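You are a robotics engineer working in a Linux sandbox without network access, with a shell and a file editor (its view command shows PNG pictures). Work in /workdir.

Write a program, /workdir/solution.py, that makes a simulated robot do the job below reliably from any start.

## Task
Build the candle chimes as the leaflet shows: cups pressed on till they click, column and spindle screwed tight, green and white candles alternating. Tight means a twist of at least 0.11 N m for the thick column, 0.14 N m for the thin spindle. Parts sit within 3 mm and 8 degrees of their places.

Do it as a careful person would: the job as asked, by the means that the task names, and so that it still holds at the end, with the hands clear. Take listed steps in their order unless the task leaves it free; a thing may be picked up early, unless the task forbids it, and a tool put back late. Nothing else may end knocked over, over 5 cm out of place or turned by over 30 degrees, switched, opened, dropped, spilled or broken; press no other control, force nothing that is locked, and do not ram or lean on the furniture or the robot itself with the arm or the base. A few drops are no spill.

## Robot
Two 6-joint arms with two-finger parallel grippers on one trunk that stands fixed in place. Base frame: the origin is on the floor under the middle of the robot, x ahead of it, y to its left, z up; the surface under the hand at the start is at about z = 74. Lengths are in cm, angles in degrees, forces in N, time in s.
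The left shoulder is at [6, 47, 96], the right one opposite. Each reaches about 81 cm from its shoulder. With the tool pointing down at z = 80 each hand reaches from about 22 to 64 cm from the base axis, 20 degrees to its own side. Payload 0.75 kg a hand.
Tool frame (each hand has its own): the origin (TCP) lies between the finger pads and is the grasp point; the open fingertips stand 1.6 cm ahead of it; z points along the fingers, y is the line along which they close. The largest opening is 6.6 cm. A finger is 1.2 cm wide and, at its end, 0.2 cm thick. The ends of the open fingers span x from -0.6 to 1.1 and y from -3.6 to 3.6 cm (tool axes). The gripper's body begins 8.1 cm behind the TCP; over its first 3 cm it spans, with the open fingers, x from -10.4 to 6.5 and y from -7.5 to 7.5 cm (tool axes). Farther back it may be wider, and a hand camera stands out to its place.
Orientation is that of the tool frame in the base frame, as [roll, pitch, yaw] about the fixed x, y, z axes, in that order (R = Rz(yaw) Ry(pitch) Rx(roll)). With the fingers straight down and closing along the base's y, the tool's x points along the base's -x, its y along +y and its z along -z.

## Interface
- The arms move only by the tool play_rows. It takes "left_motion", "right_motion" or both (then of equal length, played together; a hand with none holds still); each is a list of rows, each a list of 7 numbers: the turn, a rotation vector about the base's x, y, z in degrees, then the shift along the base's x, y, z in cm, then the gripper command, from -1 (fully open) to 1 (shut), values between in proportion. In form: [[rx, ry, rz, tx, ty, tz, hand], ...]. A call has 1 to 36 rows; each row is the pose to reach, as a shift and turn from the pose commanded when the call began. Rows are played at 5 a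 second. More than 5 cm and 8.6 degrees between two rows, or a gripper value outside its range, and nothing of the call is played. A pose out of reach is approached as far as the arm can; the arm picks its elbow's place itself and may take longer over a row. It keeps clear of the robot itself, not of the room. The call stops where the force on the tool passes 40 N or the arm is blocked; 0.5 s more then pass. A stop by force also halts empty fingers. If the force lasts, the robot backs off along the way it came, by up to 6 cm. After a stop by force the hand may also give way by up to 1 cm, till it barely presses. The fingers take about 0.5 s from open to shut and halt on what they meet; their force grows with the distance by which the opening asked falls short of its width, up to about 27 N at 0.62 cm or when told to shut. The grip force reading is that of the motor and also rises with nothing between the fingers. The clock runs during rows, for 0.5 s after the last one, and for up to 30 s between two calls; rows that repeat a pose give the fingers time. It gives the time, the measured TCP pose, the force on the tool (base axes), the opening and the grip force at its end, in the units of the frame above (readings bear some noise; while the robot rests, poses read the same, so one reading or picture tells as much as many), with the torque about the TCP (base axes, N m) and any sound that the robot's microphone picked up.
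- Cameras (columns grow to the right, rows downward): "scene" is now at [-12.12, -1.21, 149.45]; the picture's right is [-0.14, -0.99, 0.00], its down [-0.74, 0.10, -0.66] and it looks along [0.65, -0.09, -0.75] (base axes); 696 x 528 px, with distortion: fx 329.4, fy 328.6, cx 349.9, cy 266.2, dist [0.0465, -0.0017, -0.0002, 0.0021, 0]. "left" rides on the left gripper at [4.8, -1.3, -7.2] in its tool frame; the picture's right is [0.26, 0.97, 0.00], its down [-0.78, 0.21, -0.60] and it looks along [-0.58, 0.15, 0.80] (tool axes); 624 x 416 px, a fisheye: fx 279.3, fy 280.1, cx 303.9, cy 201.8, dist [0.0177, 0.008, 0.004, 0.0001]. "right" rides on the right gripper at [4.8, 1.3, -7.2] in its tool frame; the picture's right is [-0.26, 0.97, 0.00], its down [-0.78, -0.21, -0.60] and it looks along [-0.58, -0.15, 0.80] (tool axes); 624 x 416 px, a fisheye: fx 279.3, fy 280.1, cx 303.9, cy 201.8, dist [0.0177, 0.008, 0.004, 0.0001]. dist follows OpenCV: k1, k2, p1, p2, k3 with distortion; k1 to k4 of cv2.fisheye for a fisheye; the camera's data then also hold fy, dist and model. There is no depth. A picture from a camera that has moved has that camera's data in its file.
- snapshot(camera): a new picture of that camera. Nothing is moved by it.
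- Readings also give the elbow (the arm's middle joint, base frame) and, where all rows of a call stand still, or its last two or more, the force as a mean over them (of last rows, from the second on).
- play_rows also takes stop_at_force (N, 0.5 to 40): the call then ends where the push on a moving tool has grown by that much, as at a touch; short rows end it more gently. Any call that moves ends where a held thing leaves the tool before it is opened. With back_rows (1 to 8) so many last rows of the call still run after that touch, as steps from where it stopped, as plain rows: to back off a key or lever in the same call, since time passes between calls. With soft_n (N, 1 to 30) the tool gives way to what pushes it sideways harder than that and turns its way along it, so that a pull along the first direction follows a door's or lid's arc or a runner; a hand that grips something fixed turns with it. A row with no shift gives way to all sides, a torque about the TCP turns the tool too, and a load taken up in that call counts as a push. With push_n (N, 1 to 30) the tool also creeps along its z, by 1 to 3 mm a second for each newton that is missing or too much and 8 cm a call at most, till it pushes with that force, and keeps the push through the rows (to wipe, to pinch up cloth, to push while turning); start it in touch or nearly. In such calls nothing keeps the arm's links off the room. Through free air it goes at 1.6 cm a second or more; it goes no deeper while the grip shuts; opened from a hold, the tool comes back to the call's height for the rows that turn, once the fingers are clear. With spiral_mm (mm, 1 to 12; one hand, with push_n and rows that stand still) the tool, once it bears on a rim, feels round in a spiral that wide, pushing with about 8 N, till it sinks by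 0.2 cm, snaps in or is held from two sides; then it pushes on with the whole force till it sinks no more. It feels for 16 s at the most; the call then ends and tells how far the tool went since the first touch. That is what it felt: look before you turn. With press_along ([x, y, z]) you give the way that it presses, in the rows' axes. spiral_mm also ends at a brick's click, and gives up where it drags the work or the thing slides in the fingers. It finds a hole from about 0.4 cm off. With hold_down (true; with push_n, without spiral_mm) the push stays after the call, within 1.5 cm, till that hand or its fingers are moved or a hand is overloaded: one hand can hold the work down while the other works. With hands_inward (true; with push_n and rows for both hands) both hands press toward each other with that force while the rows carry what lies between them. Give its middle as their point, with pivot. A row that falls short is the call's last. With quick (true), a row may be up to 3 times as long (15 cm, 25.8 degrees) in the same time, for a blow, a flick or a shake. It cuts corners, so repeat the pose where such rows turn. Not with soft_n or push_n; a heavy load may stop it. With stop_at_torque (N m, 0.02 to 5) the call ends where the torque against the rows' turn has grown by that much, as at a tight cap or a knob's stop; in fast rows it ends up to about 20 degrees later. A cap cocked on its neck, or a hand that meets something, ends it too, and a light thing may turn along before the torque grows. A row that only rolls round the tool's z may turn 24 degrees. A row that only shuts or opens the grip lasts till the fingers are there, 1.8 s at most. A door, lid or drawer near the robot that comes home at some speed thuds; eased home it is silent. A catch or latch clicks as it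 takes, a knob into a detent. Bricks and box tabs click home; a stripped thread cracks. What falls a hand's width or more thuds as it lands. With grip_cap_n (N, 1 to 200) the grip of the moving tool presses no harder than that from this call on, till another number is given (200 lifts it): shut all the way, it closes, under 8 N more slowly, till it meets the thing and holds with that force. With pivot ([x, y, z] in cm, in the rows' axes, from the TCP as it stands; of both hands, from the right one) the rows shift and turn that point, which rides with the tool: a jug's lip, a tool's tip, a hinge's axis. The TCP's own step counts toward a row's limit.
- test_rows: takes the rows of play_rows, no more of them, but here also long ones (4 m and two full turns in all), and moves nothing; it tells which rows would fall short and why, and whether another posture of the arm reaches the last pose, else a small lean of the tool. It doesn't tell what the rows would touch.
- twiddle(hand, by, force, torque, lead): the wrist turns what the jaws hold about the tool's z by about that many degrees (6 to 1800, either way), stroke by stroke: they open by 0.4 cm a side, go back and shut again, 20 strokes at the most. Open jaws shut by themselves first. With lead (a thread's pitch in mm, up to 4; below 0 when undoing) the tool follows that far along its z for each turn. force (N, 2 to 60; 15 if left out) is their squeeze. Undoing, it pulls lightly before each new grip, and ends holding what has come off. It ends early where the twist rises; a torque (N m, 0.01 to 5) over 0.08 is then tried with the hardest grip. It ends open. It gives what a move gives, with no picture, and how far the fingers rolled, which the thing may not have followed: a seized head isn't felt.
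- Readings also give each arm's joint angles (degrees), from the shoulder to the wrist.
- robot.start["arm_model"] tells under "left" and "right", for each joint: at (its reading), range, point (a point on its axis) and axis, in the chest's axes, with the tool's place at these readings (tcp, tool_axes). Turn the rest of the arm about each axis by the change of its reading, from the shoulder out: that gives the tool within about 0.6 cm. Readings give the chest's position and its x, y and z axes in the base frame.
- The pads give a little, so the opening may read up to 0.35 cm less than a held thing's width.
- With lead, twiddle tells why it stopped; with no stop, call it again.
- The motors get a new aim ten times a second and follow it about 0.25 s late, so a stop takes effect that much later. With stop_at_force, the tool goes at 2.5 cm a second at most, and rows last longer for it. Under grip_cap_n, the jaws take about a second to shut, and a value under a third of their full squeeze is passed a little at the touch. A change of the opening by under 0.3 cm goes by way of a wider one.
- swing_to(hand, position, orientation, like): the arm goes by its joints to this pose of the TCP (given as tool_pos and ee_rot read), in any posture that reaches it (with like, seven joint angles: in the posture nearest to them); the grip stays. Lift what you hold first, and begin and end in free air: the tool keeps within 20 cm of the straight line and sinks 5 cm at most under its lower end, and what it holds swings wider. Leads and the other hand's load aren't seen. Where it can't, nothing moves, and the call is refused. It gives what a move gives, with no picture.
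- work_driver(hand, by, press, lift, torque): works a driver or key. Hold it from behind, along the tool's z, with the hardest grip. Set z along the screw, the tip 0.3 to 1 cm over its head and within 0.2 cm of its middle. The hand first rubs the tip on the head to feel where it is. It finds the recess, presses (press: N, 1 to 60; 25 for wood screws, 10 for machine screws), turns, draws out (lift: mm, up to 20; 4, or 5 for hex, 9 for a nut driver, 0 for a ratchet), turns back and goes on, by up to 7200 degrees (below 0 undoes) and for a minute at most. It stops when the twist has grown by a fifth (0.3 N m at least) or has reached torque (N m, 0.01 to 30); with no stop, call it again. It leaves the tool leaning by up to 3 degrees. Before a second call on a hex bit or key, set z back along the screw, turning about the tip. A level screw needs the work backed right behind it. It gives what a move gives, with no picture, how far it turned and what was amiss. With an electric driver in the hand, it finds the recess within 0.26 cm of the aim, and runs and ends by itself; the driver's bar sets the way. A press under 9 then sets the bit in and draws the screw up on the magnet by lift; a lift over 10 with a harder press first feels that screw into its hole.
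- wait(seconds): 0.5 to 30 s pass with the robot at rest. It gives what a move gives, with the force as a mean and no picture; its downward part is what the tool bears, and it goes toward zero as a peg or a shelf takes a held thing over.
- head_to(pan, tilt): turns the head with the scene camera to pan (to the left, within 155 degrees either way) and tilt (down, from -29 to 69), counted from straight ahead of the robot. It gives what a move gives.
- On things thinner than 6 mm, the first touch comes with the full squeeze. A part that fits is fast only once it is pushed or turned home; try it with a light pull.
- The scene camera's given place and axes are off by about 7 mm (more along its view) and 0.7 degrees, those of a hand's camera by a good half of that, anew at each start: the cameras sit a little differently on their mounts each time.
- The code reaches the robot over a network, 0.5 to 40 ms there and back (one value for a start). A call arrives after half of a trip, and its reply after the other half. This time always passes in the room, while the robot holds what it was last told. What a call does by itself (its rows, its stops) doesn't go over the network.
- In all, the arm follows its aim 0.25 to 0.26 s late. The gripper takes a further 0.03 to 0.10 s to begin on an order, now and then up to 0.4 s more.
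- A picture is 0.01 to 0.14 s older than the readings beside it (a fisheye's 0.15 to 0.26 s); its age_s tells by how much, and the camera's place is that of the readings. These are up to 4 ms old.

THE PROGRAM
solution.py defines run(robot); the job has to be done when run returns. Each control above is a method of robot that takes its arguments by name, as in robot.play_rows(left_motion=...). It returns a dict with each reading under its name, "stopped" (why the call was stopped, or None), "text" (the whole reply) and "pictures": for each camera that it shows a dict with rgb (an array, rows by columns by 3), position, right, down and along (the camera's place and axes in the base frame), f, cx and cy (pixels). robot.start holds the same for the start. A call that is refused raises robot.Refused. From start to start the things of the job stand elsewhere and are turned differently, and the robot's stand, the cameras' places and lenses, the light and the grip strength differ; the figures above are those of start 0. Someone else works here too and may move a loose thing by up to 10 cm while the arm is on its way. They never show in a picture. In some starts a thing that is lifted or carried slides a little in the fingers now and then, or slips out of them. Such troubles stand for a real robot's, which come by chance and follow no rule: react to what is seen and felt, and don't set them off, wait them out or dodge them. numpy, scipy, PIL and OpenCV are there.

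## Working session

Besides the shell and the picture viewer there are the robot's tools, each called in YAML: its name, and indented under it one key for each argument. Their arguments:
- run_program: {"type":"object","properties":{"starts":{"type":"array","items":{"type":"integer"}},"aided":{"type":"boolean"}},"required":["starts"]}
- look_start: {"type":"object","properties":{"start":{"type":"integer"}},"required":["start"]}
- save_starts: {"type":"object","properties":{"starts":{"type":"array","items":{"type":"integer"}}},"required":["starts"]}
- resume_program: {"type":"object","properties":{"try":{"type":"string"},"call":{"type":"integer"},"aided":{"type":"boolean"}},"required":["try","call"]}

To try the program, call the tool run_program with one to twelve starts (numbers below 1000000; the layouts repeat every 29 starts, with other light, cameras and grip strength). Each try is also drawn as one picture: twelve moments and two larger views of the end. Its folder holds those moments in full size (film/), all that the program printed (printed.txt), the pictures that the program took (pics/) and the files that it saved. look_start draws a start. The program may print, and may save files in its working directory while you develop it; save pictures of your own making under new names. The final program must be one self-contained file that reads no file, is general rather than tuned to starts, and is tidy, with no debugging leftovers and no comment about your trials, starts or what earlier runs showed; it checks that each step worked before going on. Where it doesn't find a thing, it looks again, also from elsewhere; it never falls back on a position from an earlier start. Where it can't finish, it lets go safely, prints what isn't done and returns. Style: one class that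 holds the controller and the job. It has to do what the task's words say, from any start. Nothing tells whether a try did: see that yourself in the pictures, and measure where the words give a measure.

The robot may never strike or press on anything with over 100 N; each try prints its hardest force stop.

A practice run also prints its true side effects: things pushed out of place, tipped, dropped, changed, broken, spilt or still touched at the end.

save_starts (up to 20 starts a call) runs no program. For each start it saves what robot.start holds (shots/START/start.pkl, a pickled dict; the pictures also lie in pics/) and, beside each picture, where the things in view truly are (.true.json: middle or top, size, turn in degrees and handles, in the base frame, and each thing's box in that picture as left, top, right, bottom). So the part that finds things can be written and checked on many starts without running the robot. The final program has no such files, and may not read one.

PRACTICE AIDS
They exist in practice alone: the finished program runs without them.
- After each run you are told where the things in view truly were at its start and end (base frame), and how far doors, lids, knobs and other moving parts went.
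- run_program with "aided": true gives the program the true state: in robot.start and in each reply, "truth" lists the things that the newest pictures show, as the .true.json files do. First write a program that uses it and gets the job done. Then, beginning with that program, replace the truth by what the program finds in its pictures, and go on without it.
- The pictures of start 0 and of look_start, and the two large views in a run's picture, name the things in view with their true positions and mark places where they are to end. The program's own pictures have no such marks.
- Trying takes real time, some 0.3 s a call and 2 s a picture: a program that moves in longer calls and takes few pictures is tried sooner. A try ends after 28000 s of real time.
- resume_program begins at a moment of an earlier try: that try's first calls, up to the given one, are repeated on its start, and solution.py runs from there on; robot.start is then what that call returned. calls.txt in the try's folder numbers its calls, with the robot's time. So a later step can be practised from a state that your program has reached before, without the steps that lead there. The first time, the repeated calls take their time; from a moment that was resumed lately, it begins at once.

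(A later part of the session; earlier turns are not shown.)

run_program:
  starts: [30,32,48,49,54,33,34,35]
  aided: true

```text
start 30: the program ran to its end; ended at 1431 s after 913 calls; force stops 0; side effects: none; picture: runs/037_start30/film.png
truly, at the start (base frame, cm): chimes foot middle [43.2, -11.2, 75.1], turned 100.0 degrees; green chime candle middle [47.7, 20.2, 77.6], turned -102.0 degrees; white chime candle middle [46.6, 15.3, 77.6], turned -102.0 degrees; green chime candle middle [45.6, 10.4, 77.6], turned -102.0 degrees; white chime candle middle [44.5, 5.5, 77.6], turned -102.0 degrees; bell bar middle [28.7, -39.9, 74.9], turned -122.0 degrees; bell middle [31.3, -28.2, 75.3], turned 40.0 degrees; bell middle [29.5, -11.3, 75.3], turned 131.0 degrees; fan wheel middle [54.0, -41.3, 75.7], turned -106.0 degrees; clover striker middle [59.4, -15.4, 79.0], turned -80.0 degrees; clover striker middle [60.3, -21.4, 79.0], turned -80.0 degrees; candle cup middle [49.3, 30.3, 75.4], turned -38.0 degrees; candle cup middle [38.4, 10.2, 75.4], turned -167.0 degrees; candle cup middle [59.0, 6.2, 75.4], turned 16.0 degrees; candle cup middle [64.5, -3.1, 75.4], turned 169.0 degrees; thick column middle [62.1, 28.1, 77.8], turned -10.0 degrees
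truly, at the end (base frame, cm): chimes foot middle [34.1, 4.0, 75.1], turned 80.0 degrees; green chime candle middle [47.7, 20.3, 77.6], turned -102.0 degrees; white chime candle middle [46.7, 15.4, 77.6], turned -102.0 degrees; green chime candle middle [39.3, 18.4, 77.1], turned 147.0 degrees; white chime candle middle [28.7, 18.3, 77.1], turned 146.0 degrees; bell bar middle [34.1, 3.9, 82.5], turned 83.0 degrees; bell middle [33.6, -0.6, 83.6], turned 9.0 degrees; bell middle [34.6, 8.4, 83.6], turned 110.0 degrees; fan wheel middle [54.0, -41.3, 75.7], turned -106.0 degrees; clover striker middle [59.4, -15.4, 79.0], turned -80.0 degrees; clover striker middle [60.3, -21.4, 79.0], turned -80.0 degrees; candle cup middle [31.0, 8.3, 76.2], turned -93.0 degrees; candle cup middle [29.8, 1.0, 76.2], turned 176.0 degrees; candle cup middle [38.3, 7.0, 76.2], turned 130.0 degrees; thick column middle [34.1, 4.0, 79.2], turned -58.0 degrees; thin spindle middle [34.1, 4.0, 86.5], turned -156.0 degrees
284 bar 1 has not gone onto its seat.
495 bell 1 has not gone onto its seat.
544 candle 2 has not gone onto its seat.
552 candle 2 has not gone onto its seat.
561 candle 2 has not gone onto its seat.
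625 unseat candle 2
725 unseat candle 2
797 unseat candle 2
857 unseat candle 2
904 Cannot go on: too many mishaps.
913 Not done: candle 1, candle 2, candle 3, candle 4, wheel 1, striker 1, 
648:candle 913:clear_hands [0.21, 0.28] cpu 222

start 32: the program ran to its end; ended at 1037 s after 626 calls; force stops 0; side effects: none; picture: runs/037_start32/film.png
truly, at the start (base frame, cm): chimes foot middle [48.6, -13.2, 75.1], turned 98.0 degrees; green chime candle middle [55.5, 19.4, 77.6], turned -104.0 degrees; white chime candle middle [54.4, 14.6, 77.6], turned -104.0 degrees; green chime candle middle [53.2, 9.7, 77.6], turned -104.0 degrees; white chime candle middle [52.0, 4.9, 77.6], turned -104.0 degrees; bell bar middle [32.1, -4.1, 74.9], turned -16.0 degrees; bell middle [33.3, -41.4, 75.3], turned -126.0 degrees; bell middle [46.3, -42.8, 75.3], turned -77.0 degrees; fan wheel middle [41.4, -62.6, 75.7], turned -142.0 degrees; clover striker middle [58.9, -32.4, 79.0], turned -106.0 degrees; clover striker middle [57.2, -38.2, 79.0], turned -106.0 degrees; candle cup middle [34.7, -12.7, 75.4], turned -113.0 degrees; candle cup middle [61.7, -9.9, 75.4], turned -163.0 degrees; candle cup middle [36.3, 12.2, 75.4], turned 113.0 degrees; candle cup middle [31.0, 22.5, 75.4], turned -160.0 degrees; thick column middle [50.7, 34.3, 77.8], turned 103.0 degrees
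truly, at the end (base frame, cm): chimes foot middle [32.4, 0.2, 75.1], turned 44.0 degrees; green chime candle middle [32.5, 5.3, 79.2], turned -107.0 degrees; white chime candle middle [37.6, 0.1, 79.2], turned -91.0 degrees; green chime candle middle [32.3, -5.1, 79.2], turned 0.0 degrees; white chime candle middle [27.2, 0.3, 79.2], turned -121.0 degrees; bell bar middle [32.3, 0.1, 82.5], turned -136.0 degrees; bell middle [29.1, -3.0, 83.6], turned 162.0 degrees; bell middle [35.5, 3.3, 83.6], turned 133.0 degrees; fan wheel middle [32.4, 0.2, 90.3], turned -48.0 degrees; clover striker middle [58.9, -32.5, 79.0], turned -106.0 degrees; clover striker middle [36.9, -4.8, 87.5], turned -137.0 degrees; candle cup middle [27.2, 0.3, 76.2], turned -160.0 degrees; candle cup middle [37.6, 0.0, 76.2], turned 161.0 degrees; candle cup middle [32.3, -5.1, 76.2], turned 20.0 degrees; candle cup middle [32.5, 5.4, 76.2], turned 125.0 degrees; thick column middle [32.4, 0.2, 79.2], turned 160.0 degrees
77 cup 4 is not where it was.
593 striker 1 is not where it was.
623 Cannot go on: no hand can bring a striker to its seat.
626 Not done: striker 1.
623:striker 626:clear_hands [0.23, 0.23] cpu 138

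start 48: the program ran to its end; ended at 1098 s after 640 calls; force stops 0; side effects: none; picture: runs/037_start48/film.png
truly, at the start (base frame, cm): chimes foot middle [57.3, -4.1, 75.1], turned -87.0 degrees; green chime candle middle [67.8, 27.2, 77.6], turned -119.0 degrees; white chime candle middle [65.4, 22.8, 77.6], turned -119.0 degrees; green chime candle middle [63.0, 18.4, 77.6], turned -119.0 degrees; white chime candle middle [60.6, 14.0, 77.6], turned -119.0 degrees; bell bar middle [45.3, -44.6, 74.9], turned 33.0 degrees; bell middle [36.4, -31.7, 75.3], turned 128.0 degrees; bell middle [37.4, -20.6, 75.3], turned 93.0 degrees; fan wheel middle [59.4, -46.7, 75.7], turned 94.0 degrees; clover striker middle [59.7, -23.5, 79.0], turned -66.0 degrees; clover striker middle [62.1, -29.1, 79.0], turned -66.0 degrees; candle cup middle [62.9, 36.8, 75.4], turned 166.0 degrees; candle cup middle [35.9, 17.6, 75.4], turned 116.0 degrees; candle cup middle [44.0, 4.6, 75.4], turned 179.0 degrees; candle cup middle [52.0, 13.1, 75.4], turned -35.0 degrees; thick column middle [50.9, 20.8, 77.8], turned 166.0 degrees
truly, at the end (base frame, cm): chimes foot middle [36.3, 5.2, 75.1], turned -117.0 degrees; green chime candle middle [31.4, 3.6, 79.2], turned -43.0 degrees; white chime candle middle [38.0, 0.2, 79.2], turned -59.0 degrees; white chime candle middle [34.7, 10.2, 79.2], turned 138.0 degrees; bell bar middle [36.3, 5.2, 82.5], turned -19.0 degrees; bell middle [40.5, 3.9, 83.6], turned 26.0 degrees; bell middle [32.0, 6.6, 83.6], turned 60.0 degrees; fan wheel middle [36.3, 5.3, 90.3], turned -108.0 degrees; clover striker middle [38.4, 11.9, 87.8], turned -19.0 degrees; clover striker middle [48.5, 4.0, 74.8], turned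 -64.0 degrees; candle cup middle [31.3, 3.6, 76.2], turned 80.0 degrees; candle cup middle [34.7, 10.2, 76.2], turned 72.0 degrees; candle cup middle [37.9, 0.3, 76.2], turned 117.0 degrees; thick column middle [36.3, 5.2, 79.2], turned 15.0 degrees; bar rest middle [50.0, -22.0, 74.6], turned -90.0 degrees
95 cup 3 is not where it was.
398 bell 2 has left the fingers.
489 candle 4 has not gone onto its seat.
523 candle 3 has not gone onto its seat.
550 wheel 1 has left the fingers.
637 Cannot go on: no hand can bring a striker to its seat.
640 Not done: striker 2.
600:striker 640:clear_hands [0.25, 0.33] cpu 159

start 49: the program ran to its end; ended at 1074 s after 607 calls; force stops 0; side effects: none; picture: runs/037_start49/film.png
truly, at the start (base frame, cm): chimes foot middle [45.6, 7.4, 75.1], turned -79.0 degrees; green chime candle middle [49.1, 37.3, 77.6], turned -94.0 degrees; white chime candle middle [48.7, 32.3, 77.6], turned -94.0 degrees; green chime candle middle [48.4, 27.4, 77.6], turned -94.0 degrees; white chime candle middle [48.1, 22.4, 77.6], turned -94.0 degrees; bell bar middle [64.2, 5.7, 74.9], turned -143.0 degrees; bell middle [28.1, -4.9, 75.3], turned 62.0 degrees; bell middle [42.9, -35.4, 75.3], turned -124.0 degrees; fan wheel middle [64.6, -33.4, 75.7], turned 109.0 degrees; clover striker middle [53.8, -7.8, 79.0], turned -64.0 degrees; clover striker middle [56.4, -13.3, 79.0], turned -64.0 degrees; candle cup middle [63.3, 44.5, 75.4], turned -47.0 degrees; candle cup middle [37.9, 32.3, 75.4], turned -5.0 degrees; candle cup middle [59.4, 31.7, 75.4], turned -121.0 degrees; candle cup middle [56.1, 25.9, 75.4], turned 124.0 degrees; thick column middle [41.5, 44.1, 77.8], turned 15.0 degrees
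truly, at the end (base frame, cm): chimes foot middle [33.2, 2.6, 75.1], turned -111.0 degrees; white chime candle middle [28.4, 0.4, 79.2], turned -141.0 degrees; green chime candle middle [31.0, 7.4, 79.2], turned 69.0 degrees; bell bar middle [33.1, 2.5, 82.5], turned 87.0 degrees; bell middle [33.3, 7.0, 83.6], turned 74.0 degrees; bell middle [32.9, -1.9, 83.6], turned -66.0 degrees; fan wheel middle [33.2, 2.6, 90.4], turned -177.0 degrees; clover striker middle [42.1, 16.3, 74.8], turned -38.0 degrees; clover striker middle [39.9, 2.9, 87.5], turned -88.0 degrees; candle cup middle [28.4, 0.5, 76.2], turned 114.0 degrees; candle cup middle [35.4, -2.1, 76.2], turned 147.0 degrees; candle cup middle [31.0, 7.4, 76.2], turned 117.0 degrees; thick column middle [33.2, 2.6, 79.2], turned 2.0 degrees; thin spindle middle [33.2, 2.6, 86.5], turned -59.0 degrees; candle block middle [48.5, 29.9, 74.9], turned -94.0 degrees; bar rest middle [45.0, -17.0, 74.6], turned -90.0 degrees
246 bar 1 has not gone onto its seat.
573 striker 2 has not gone onto its seat.
604 Cannot go on: no hand can bring a striker to its seat.
607 Not done: striker 2.
604:striker 607:clear_hands [0.21, 0.39] cpu 154

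start 54: the program ran to its end; ended at 1087 s after 621 calls; force stops 0; side effects: none; picture: runs/037_start54/film.png
truly, at the start (base frame, cm): chimes foot middle [57.4, -3.3, 75.1], turned -26.0 degrees; green chime candle middle [47.3, 27.1, 77.6], turned -89.0 degrees; white chime candle middle [47.4, 22.1, 77.6], turned -89.0 degrees; green chime candle middle [47.5, 17.1, 77.6], turned -89.0 degrees; white chime candle middle [47.6, 12.1, 77.6], turned -89.0 degrees; bell bar middle [34.9, -4.1, 74.9], turned -44.0 degrees; bell middle [38.9, -28.5, 75.3], turned -129.0 degrees; bell middle [56.3, -25.3, 75.3], turned 23.0 degrees; fan wheel middle [60.4, -47.5, 75.7], turned -180.0 degrees; clover striker middle [62.4, -19.4, 79.0], turned -82.0 degrees; clover striker middle [63.2, -25.5, 79.0], turned -82.0 degrees; candle cup middle [53.9, 31.5, 75.4], turned 47.0 degrees; candle cup middle [43.5, 36.6, 75.4], turned -118.0 degrees; candle cup middle [58.7, 11.2, 75.4], turned 95.0 degrees; candle cup middle [61.9, 43.8, 75.4], turned 0.0 degrees; thick column middle [34.7, 3.8, 77.8], turned -10.0 degrees
truly, at the end (base frame, cm): chimes foot middle [39.1, 6.0, 75.1], turned -40.0 degrees; green chime candle middle [44.3, 6.4, 79.2], turned 49.0 degrees; white chime candle middle [38.7, 11.2, 79.2], turned -116.0 degrees; green chime candle middle [33.9, 5.5, 79.2], turned -86.0 degrees; white chime candle middle [39.6, 0.7, 79.2], turned -11.0 degrees; bell bar middle [39.0, 6.0, 82.5], turned 141.0 degrees; bell middle [35.6, 8.9, 83.6], turned 26.0 degrees; bell middle [42.6, 3.2, 83.6], turned 117.0 degrees; fan wheel middle [39.1, 5.9, 90.3], turned -130.0 degrees; clover striker middle [34.6, 0.5, 87.8], turned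 -40.0 degrees; clover striker middle [43.5, 11.2, 87.8], turned -39.0 degrees; candle cup middle [33.9, 5.6, 76.2], turned -20.0 degrees; candle cup middle [44.3, 6.4, 76.2], turned -102.0 degrees; candle cup middle [39.5, 0.8, 76.2], turned 67.0 degrees; candle cup middle [38.7, 11.2, 76.2], turned -71.0 degrees; thick column middle [39.1, 6.0, 79.2], turned -72.0 degrees
91 the fingers have missed cup 4.
131 cup 3 has not gone onto its seat.
557 wheel 1 has not gone onto its seat.
621 The chimes are built.
618:striker 621:clear_hands [0.23, 0.31] cpu 165

start 33: the program ran to its end; ended at 360 s after 175 calls; force stops 0; side effects: none; picture: runs/037_start33/film.png
truly, at the start (base frame, cm): chimes foot middle [40.5, -6.4, 75.1], turned -117.0 degrees; green chime candle middle [44.5, 24.9, 77.6], turned -92.0 degrees; white chime candle middle [44.3, 19.9, 77.6], turned -92.0 degrees; green chime candle middle [44.2, 14.9, 77.6], turned -92.0 degrees; white chime candle middle [44.1, 9.9, 77.6], turned -92.0 degrees; bell bar middle [58.0, -37.5, 74.9], turned -152.0 degrees; bell middle [31.3, -23.3, 75.3], turned 131.0 degrees; bell middle [25.4, -9.6, 75.3], turned 129.0 degrees; fan wheel middle [43.1, -48.0, 75.7], turned -174.0 degrees; clover striker middle [49.9, -22.8, 79.0], turned -57.0 degrees; clover striker middle [53.1, -28.0, 79.0], turned -57.0 degrees; candle cup middle [36.1, 29.3, 75.4], turned -106.0 degrees; candle cup middle [28.8, 15.8, 75.4], turned 3.0 degrees; candle cup middle [58.6, -5.7, 75.4], turned 57.0 degrees; candle cup middle [52.2, 16.5, 75.4], turned -13.0 degrees; thick column middle [25.1, 0.7, 77.8], turned 102.0 degrees
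truly, at the end (base frame, cm): chimes foot middle [32.9, 1.0, 75.1], turned -117.0 degrees; green chime candle middle [44.5, 24.9, 77.6], turned -92.0 degrees; white chime candle middle [44.3, 19.9, 77.6], turned -92.0 degrees; green chime candle middle [44.2, 14.9, 77.6], turned -92.0 degrees; white chime candle middle [44.1, 9.9, 77.6], turned -92.0 degrees; bell bar middle [58.0, -37.5, 74.9], turned -152.0 degrees; bell middle [31.3, -23.3, 75.3], turned 131.0 degrees; bell middle [25.4, -9.6, 75.3], turned 129.0 degrees; fan wheel middle [43.1, -48.0, 75.7], turned -174.0 degrees; clover striker middle [49.9, -22.8, 79.0], turned -57.0 degrees; clover striker middle [53.1, -28.0, 79.0], turned -57.0 degrees; candle cup middle [37.9, 2.7, 76.2], turned -123.0 degrees; candle cup middle [34.6, -3.9, 76.2], turned -98.0 degrees; candle cup middle [43.7, -10.5, 75.3], turned 145.0 degrees; candle cup middle [28.0, -0.6, 76.2], turned -50.0 degrees; thick column middle [27.4, 24.0, 77.8], turned 117.0 degrees
134 cup 3 has not gone onto its seat.
139 cup 3 has turned in the fingers.
172 Cannot go on: no hand can bring a cup to its seat.
175 Not done: cup 3, column 1, bar 1, spindle 1, bell 1, bell 2, candle 1,
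172:cup 175:clear_hands [] cpu 46

start 34: the program ran to its end; ended at 1042 s after 606 calls; force stops 0; side effects: none; picture: runs/037_start34/film.png
truly, at the start (base frame, cm): chimes foot middle [56.6, -8.0, 75.1], turned 6.0 degrees; green chime candle middle [59.2, 24.0, 77.6], turned -67.0 degrees; white chime candle middle [61.2, 19.4, 77.6], turned -67.0 degrees; green chime candle middle [63.2, 14.8, 77.6], turned -67.0 degrees; white chime candle middle [65.2, 10.2, 77.6], turned -67.0 degrees; bell bar middle [44.0, -21.1, 75.8], turned -78.0 degrees; bell middle [29.4, -18.1, 75.3], turned 15.0 degrees; bell middle [42.6, -4.3, 75.3], turned 88.0 degrees; fan wheel middle [50.1, -45.9, 75.7], turned 60.0 degrees; clover striker middle [63.6, -21.3, 79.0], turned -107.0 degrees; clover striker middle [61.8, -27.1, 79.0], turned -107.0 degrees; candle cup middle [35.7, 17.0, 75.4], turned 129.0 degrees; candle cup middle [38.5, 26.0, 75.4], turned -13.0 degrees; candle cup middle [34.6, -24.2, 75.4], turned -18.0 degrees; candle cup middle [53.9, 33.7, 75.4], turned 15.0 degrees; thick column middle [29.4, 27.2, 77.8], turned 154.0 degrees
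truly, at the end (base frame, cm): chimes foot middle [34.3, 2.7, 75.1], turned -5.0 degrees; green chime candle middle [30.9, 6.6, 79.2], turned -5.0 degrees; white chime candle middle [38.3, 6.0, 79.2], turned 175.0 degrees; green chime candle middle [37.7, -1.2, 79.2], turned -170.0 degrees; white chime candle middle [30.3, -0.7, 79.2], turned -66.0 degrees; bell bar middle [34.2, 2.6, 82.5], turned -94.0 degrees; bell middle [34.5, 7.1, 83.6], turned 12.0 degrees; bell middle [34.0, -1.8, 83.6], turned 100.0 degrees; fan wheel middle [34.2, 2.7, 90.3], turned 173.0 degrees; clover striker middle [41.0, 1.9, 87.8], turned -95.0 degrees; clover striker middle [27.3, 3.5, 87.8], turned -97.0 degrees; candle cup middle [30.3, -0.7, 76.2], turned 112.0 degrees; candle cup middle [30.9, 6.7, 76.2], turned -48.0 degrees; candle cup middle [37.6, -1.3, 76.2], turned -8.0 degrees; candle cup middle [38.3, 6.1, 76.2], turned -34.0 degrees; thick column middle [34.3, 2.7, 79.2], turned -150.0 degrees
606 The chimes are built.
603:striker 606:clear_hands [0.24, 0.26] cpu 137

start 35: the program ran to its end; ended at 1082 s after 622 calls; force stops 0; side effects: none; picture: runs/037_start35/film.png
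truly, at the start (base frame, cm): chimes foot middle [41.1, -3.5, 75.1], turned 180.0 degrees; green chime candle middle [55.3, 25.2, 77.6], turned -88.0 degrees; white chime candle middle [55.4, 20.2, 77.6], turned -88.0 degrees; green chime candle middle [55.6, 15.2, 77.6], turned -88.0 degrees; white chime candle middle [55.7, 10.2, 77.6], turned -88.0 degrees; bell bar middle [41.6, -19.5, 76.1], turned 107.0 degrees; bell middle [60.1, -35.2, 75.3], turned 142.0 degrees; bell middle [34.5, -36.1, 75.3], turned -123.0 degrees; fan wheel middle [48.4, -54.1, 75.7], turned 22.0 degrees; clover striker middle [49.8, -26.2, 79.0], turned -73.0 degrees; clover striker middle [51.4, -32.1, 79.0], turned -73.0 degrees; candle cup middle [40.6, -31.0, 75.4], turned 169.0 degrees; candle cup middle [47.1, 15.8, 75.4], turned -36.0 degrees; candle cup middle [65.5, 9.4, 75.4], turned -61.0 degrees; candle cup middle [54.1, 0.6, 75.4], turned 71.0 degrees; thick column middle [37.5, 16.2, 77.8], turned 89.0 degrees
truly, at the end (base frame, cm): chimes foot middle [34.2, 2.5, 75.1], turned 169.0 degrees; green chime candle middle [31.2, 6.8, 79.2], turned 3.0 degrees; white chime candle middle [38.5, 5.4, 79.2], turned 152.0 degrees; green chime candle middle [37.1, -1.8, 79.2], turned 139.0 degrees; white chime candle middle [29.8, -0.5, 79.2], turned -71.0 degrees; bell bar middle [34.2, 2.6, 82.5], turned -94.0 degrees; bell middle [33.9, -1.8, 83.6], turned -162.0 degrees; bell middle [34.6, 7.0, 83.6], turned -82.0 degrees; fan wheel middle [34.1, 2.5, 90.3], turned 178.0 degrees; clover striker middle [41.0, 2.3, 87.8], turned 89.0 degrees; clover striker middle [27.2, 2.8, 87.8], turned -92.0 degrees; candle cup middle [38.5, 5.5, 76.2], turned 95.0 degrees; candle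 cup middle [37.1, -1.8, 76.2], turned -77.0 degrees; candle cup middle [31.2, 6.8, 76.2], turned 111.0 degrees; candle cup middle [29.8, -0.4, 76.2], turned 175.0 degrees; thick column middle [34.2, 2.5, 79.2], turned 173.0 degrees
70 cup 1 is not where it was.
113 cup 2 has turned in the fingers.
602 striker 1 has not gone onto its seat.
622 The chimes are built.
619:striker 622:clear_hands [0.33, 0.27] cpu 139
```

```bash
cd /workdir; ls; wc -l src/*.py; cat dev/build.sh; cat dev/run.py; cat solution.py
```

```text
dev
m.png
m1.png
pics
runs
shots
solution.py
src
start0
  610 src/a_head.py
  235 src/b_filter.py
  166 src/c_motion.py
  141 src/d_plan.py
  208 src/e_find.py
  515 src/f_job.py
 1875 total
cd /workdir; cat src/*.py > dev/main.py
from harness import *
import traceback
class R(Dev):
    def note_(s,*a):
        log(s.robot.n,'##',*a,'t=%.0f'%s.reading['time'])
    def persist(s,step,*a):
        s.__dict__.setdefault('done',0); k=s.k; s.k+=1
        if k<s.done: return
        try: super().persist(step,*a)
        except (IndexError,KeyError): print(traceback.format_exc()); raise
        s.done+=1; tag=s.seats[-1].kind if step.__name__=='fill_seats' else step.__name__; s.ckpt(tag)
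        s.brief.append('%d:%s'%(s.robot.n,tag))
        if s.k==s.stop: raise KeyboardInterrupt
    def mount(s,*a,**k):
        s.km+=1
        if s.km>len(s.seats): return super().mount(*a,**k)
        s.persist(s.fill_seats); return s.occupant(s.seats[s.km-1])
    def sight(s,v):
        t0=time.process_time(); b=[t.name for t in s.kit if t.found]; super().sight(v); new=[t for t in s.kit if t.found and t.name not in b]
        if new or time.process_time()-t0>.2: s.note_('sight %.0fs'%(time.process_time()-t0),' '.join('%s%s%.0f'%(t.kind,s.middle(t)[:2].round(),lean(s.where(t))) for t in new))
    def lose(s,t): s.note_('lose',s.cmp(t)); super().lose(t)
    def unseat(s,t): say('unseat',t.name); s.note_('unseat',s.cmp(t)); super().unseat(t)
    def take(s,arm,t,g):
        s.ckpt('take'); s.note_('take',arm.name,t.name,'tilt',g.tilt,'w',g.width,s.joints_for(arm,s.where(t)@g.pose)); super().take(arm,t,g); s.note_('taken',s.reading[arm.name+'_opening'],twist_between(inverse(g.pose),t.local)); s.g=g
    def pick(s,arm,t,g):
        super().pick(arm,t,g); s.note_('picked',s.reading[arm.name+'_opening'],twist_between(inverse(g.pose),t.local))
    def lower(s,arm,t,seat):
        s.note_('lower',t.name,'on',seat.parent.name if seat.parent else seat.local[:2,3]); r=super().lower(arm,t,seat); s.note_('lowered',r,s.offset(t,seat)[:3,3],'F',s.reading[arm.name+'_force'],s.read_joints(arm)); return r
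    def misfit(s,arm,t,seat,a):
        r=super().misfit(arm,t,seat,a); log(s.robot.n,'  misfit',np.array(r),'lean %.0f'%lean(t.local),s.reading[arm.name+'_force']); return r
    def leave(s,arm,t,seat):
        r=super().leave(arm,t,seat); s.note_('left',s.offset(t,seat)[:3,3],s.cmp(t)); return r
    def yaws(s):
        T={t['name']:t['yaw'] for t in s.robot.truth or []}; return [T.get(x) for x in('chimes foot','thick column','bell bar','thin spindle')]
    def let_go(s,arm,t,*a):
        super().let_go(arm,t,*a)
        if t.tight: s.note_('released',s.yaws())
    def tighten(s,arm,e):
        r=super().tighten(arm,e); s.note_('tighten %.2f'%r); s.tw.append(round(float(r),2)); return r
    def roll(s,arm,a,**k):
        r=super().roll(arm,a,**k)
        if k or not arm.opening: s.note_('roll',*k.values(),r,'q6 %.0f'%s.read_joints(arm)[5],'tw %.2f'%s.twist(arm),s.reading[arm.name+'_opening'],s.yaws())
        return r
    def settle(s,arm,goal,*a,**k):
        n=s.robot.n; super().settle(arm,goal,*a,**k); log(s.robot.n,'  settle',s.robot.n-n,twist_between(s.where(arm),goal))
def say(*a):
    log(CUR[0].robot.n,'##','SAY',*a); CUR.append(0)
    if len(CUR)<7 or not a[0].startswith('Try'): print(CUR[0].robot.n,*[x.replace('Trying again: ','')[:70] for x in a])
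main.print=say; CUR=[]
def go(robot,ck=None,stop=None,limit=2000,cls=R):
    cv2.setNumThreads(1); s=cls(robot,ck); s.robot.limit=limit; CUR.append(s); s.k=s.km=0; s.stop=stop; s.brief=[]; s.tw=[]; s.robot.loud=False
    try: s.work()
    except KeyboardInterrupt: pass
    except Exception: print(s.robot.n,''.join(traceback.format_exc().splitlines(True)[-7:]))
    finally: print(' '.join(s.brief[-2:]),s.tw,'cpu %.0f'%time.process_time()); s.finish()
import os,sys
os.environ['OMP_NUM_THREADS']='1'; os.environ['OPENBLAS_NUM_THREADS']='1'
sys.path.insert(0,'/workdir/dev')
from run import go
def run(robot): go(robot)
```

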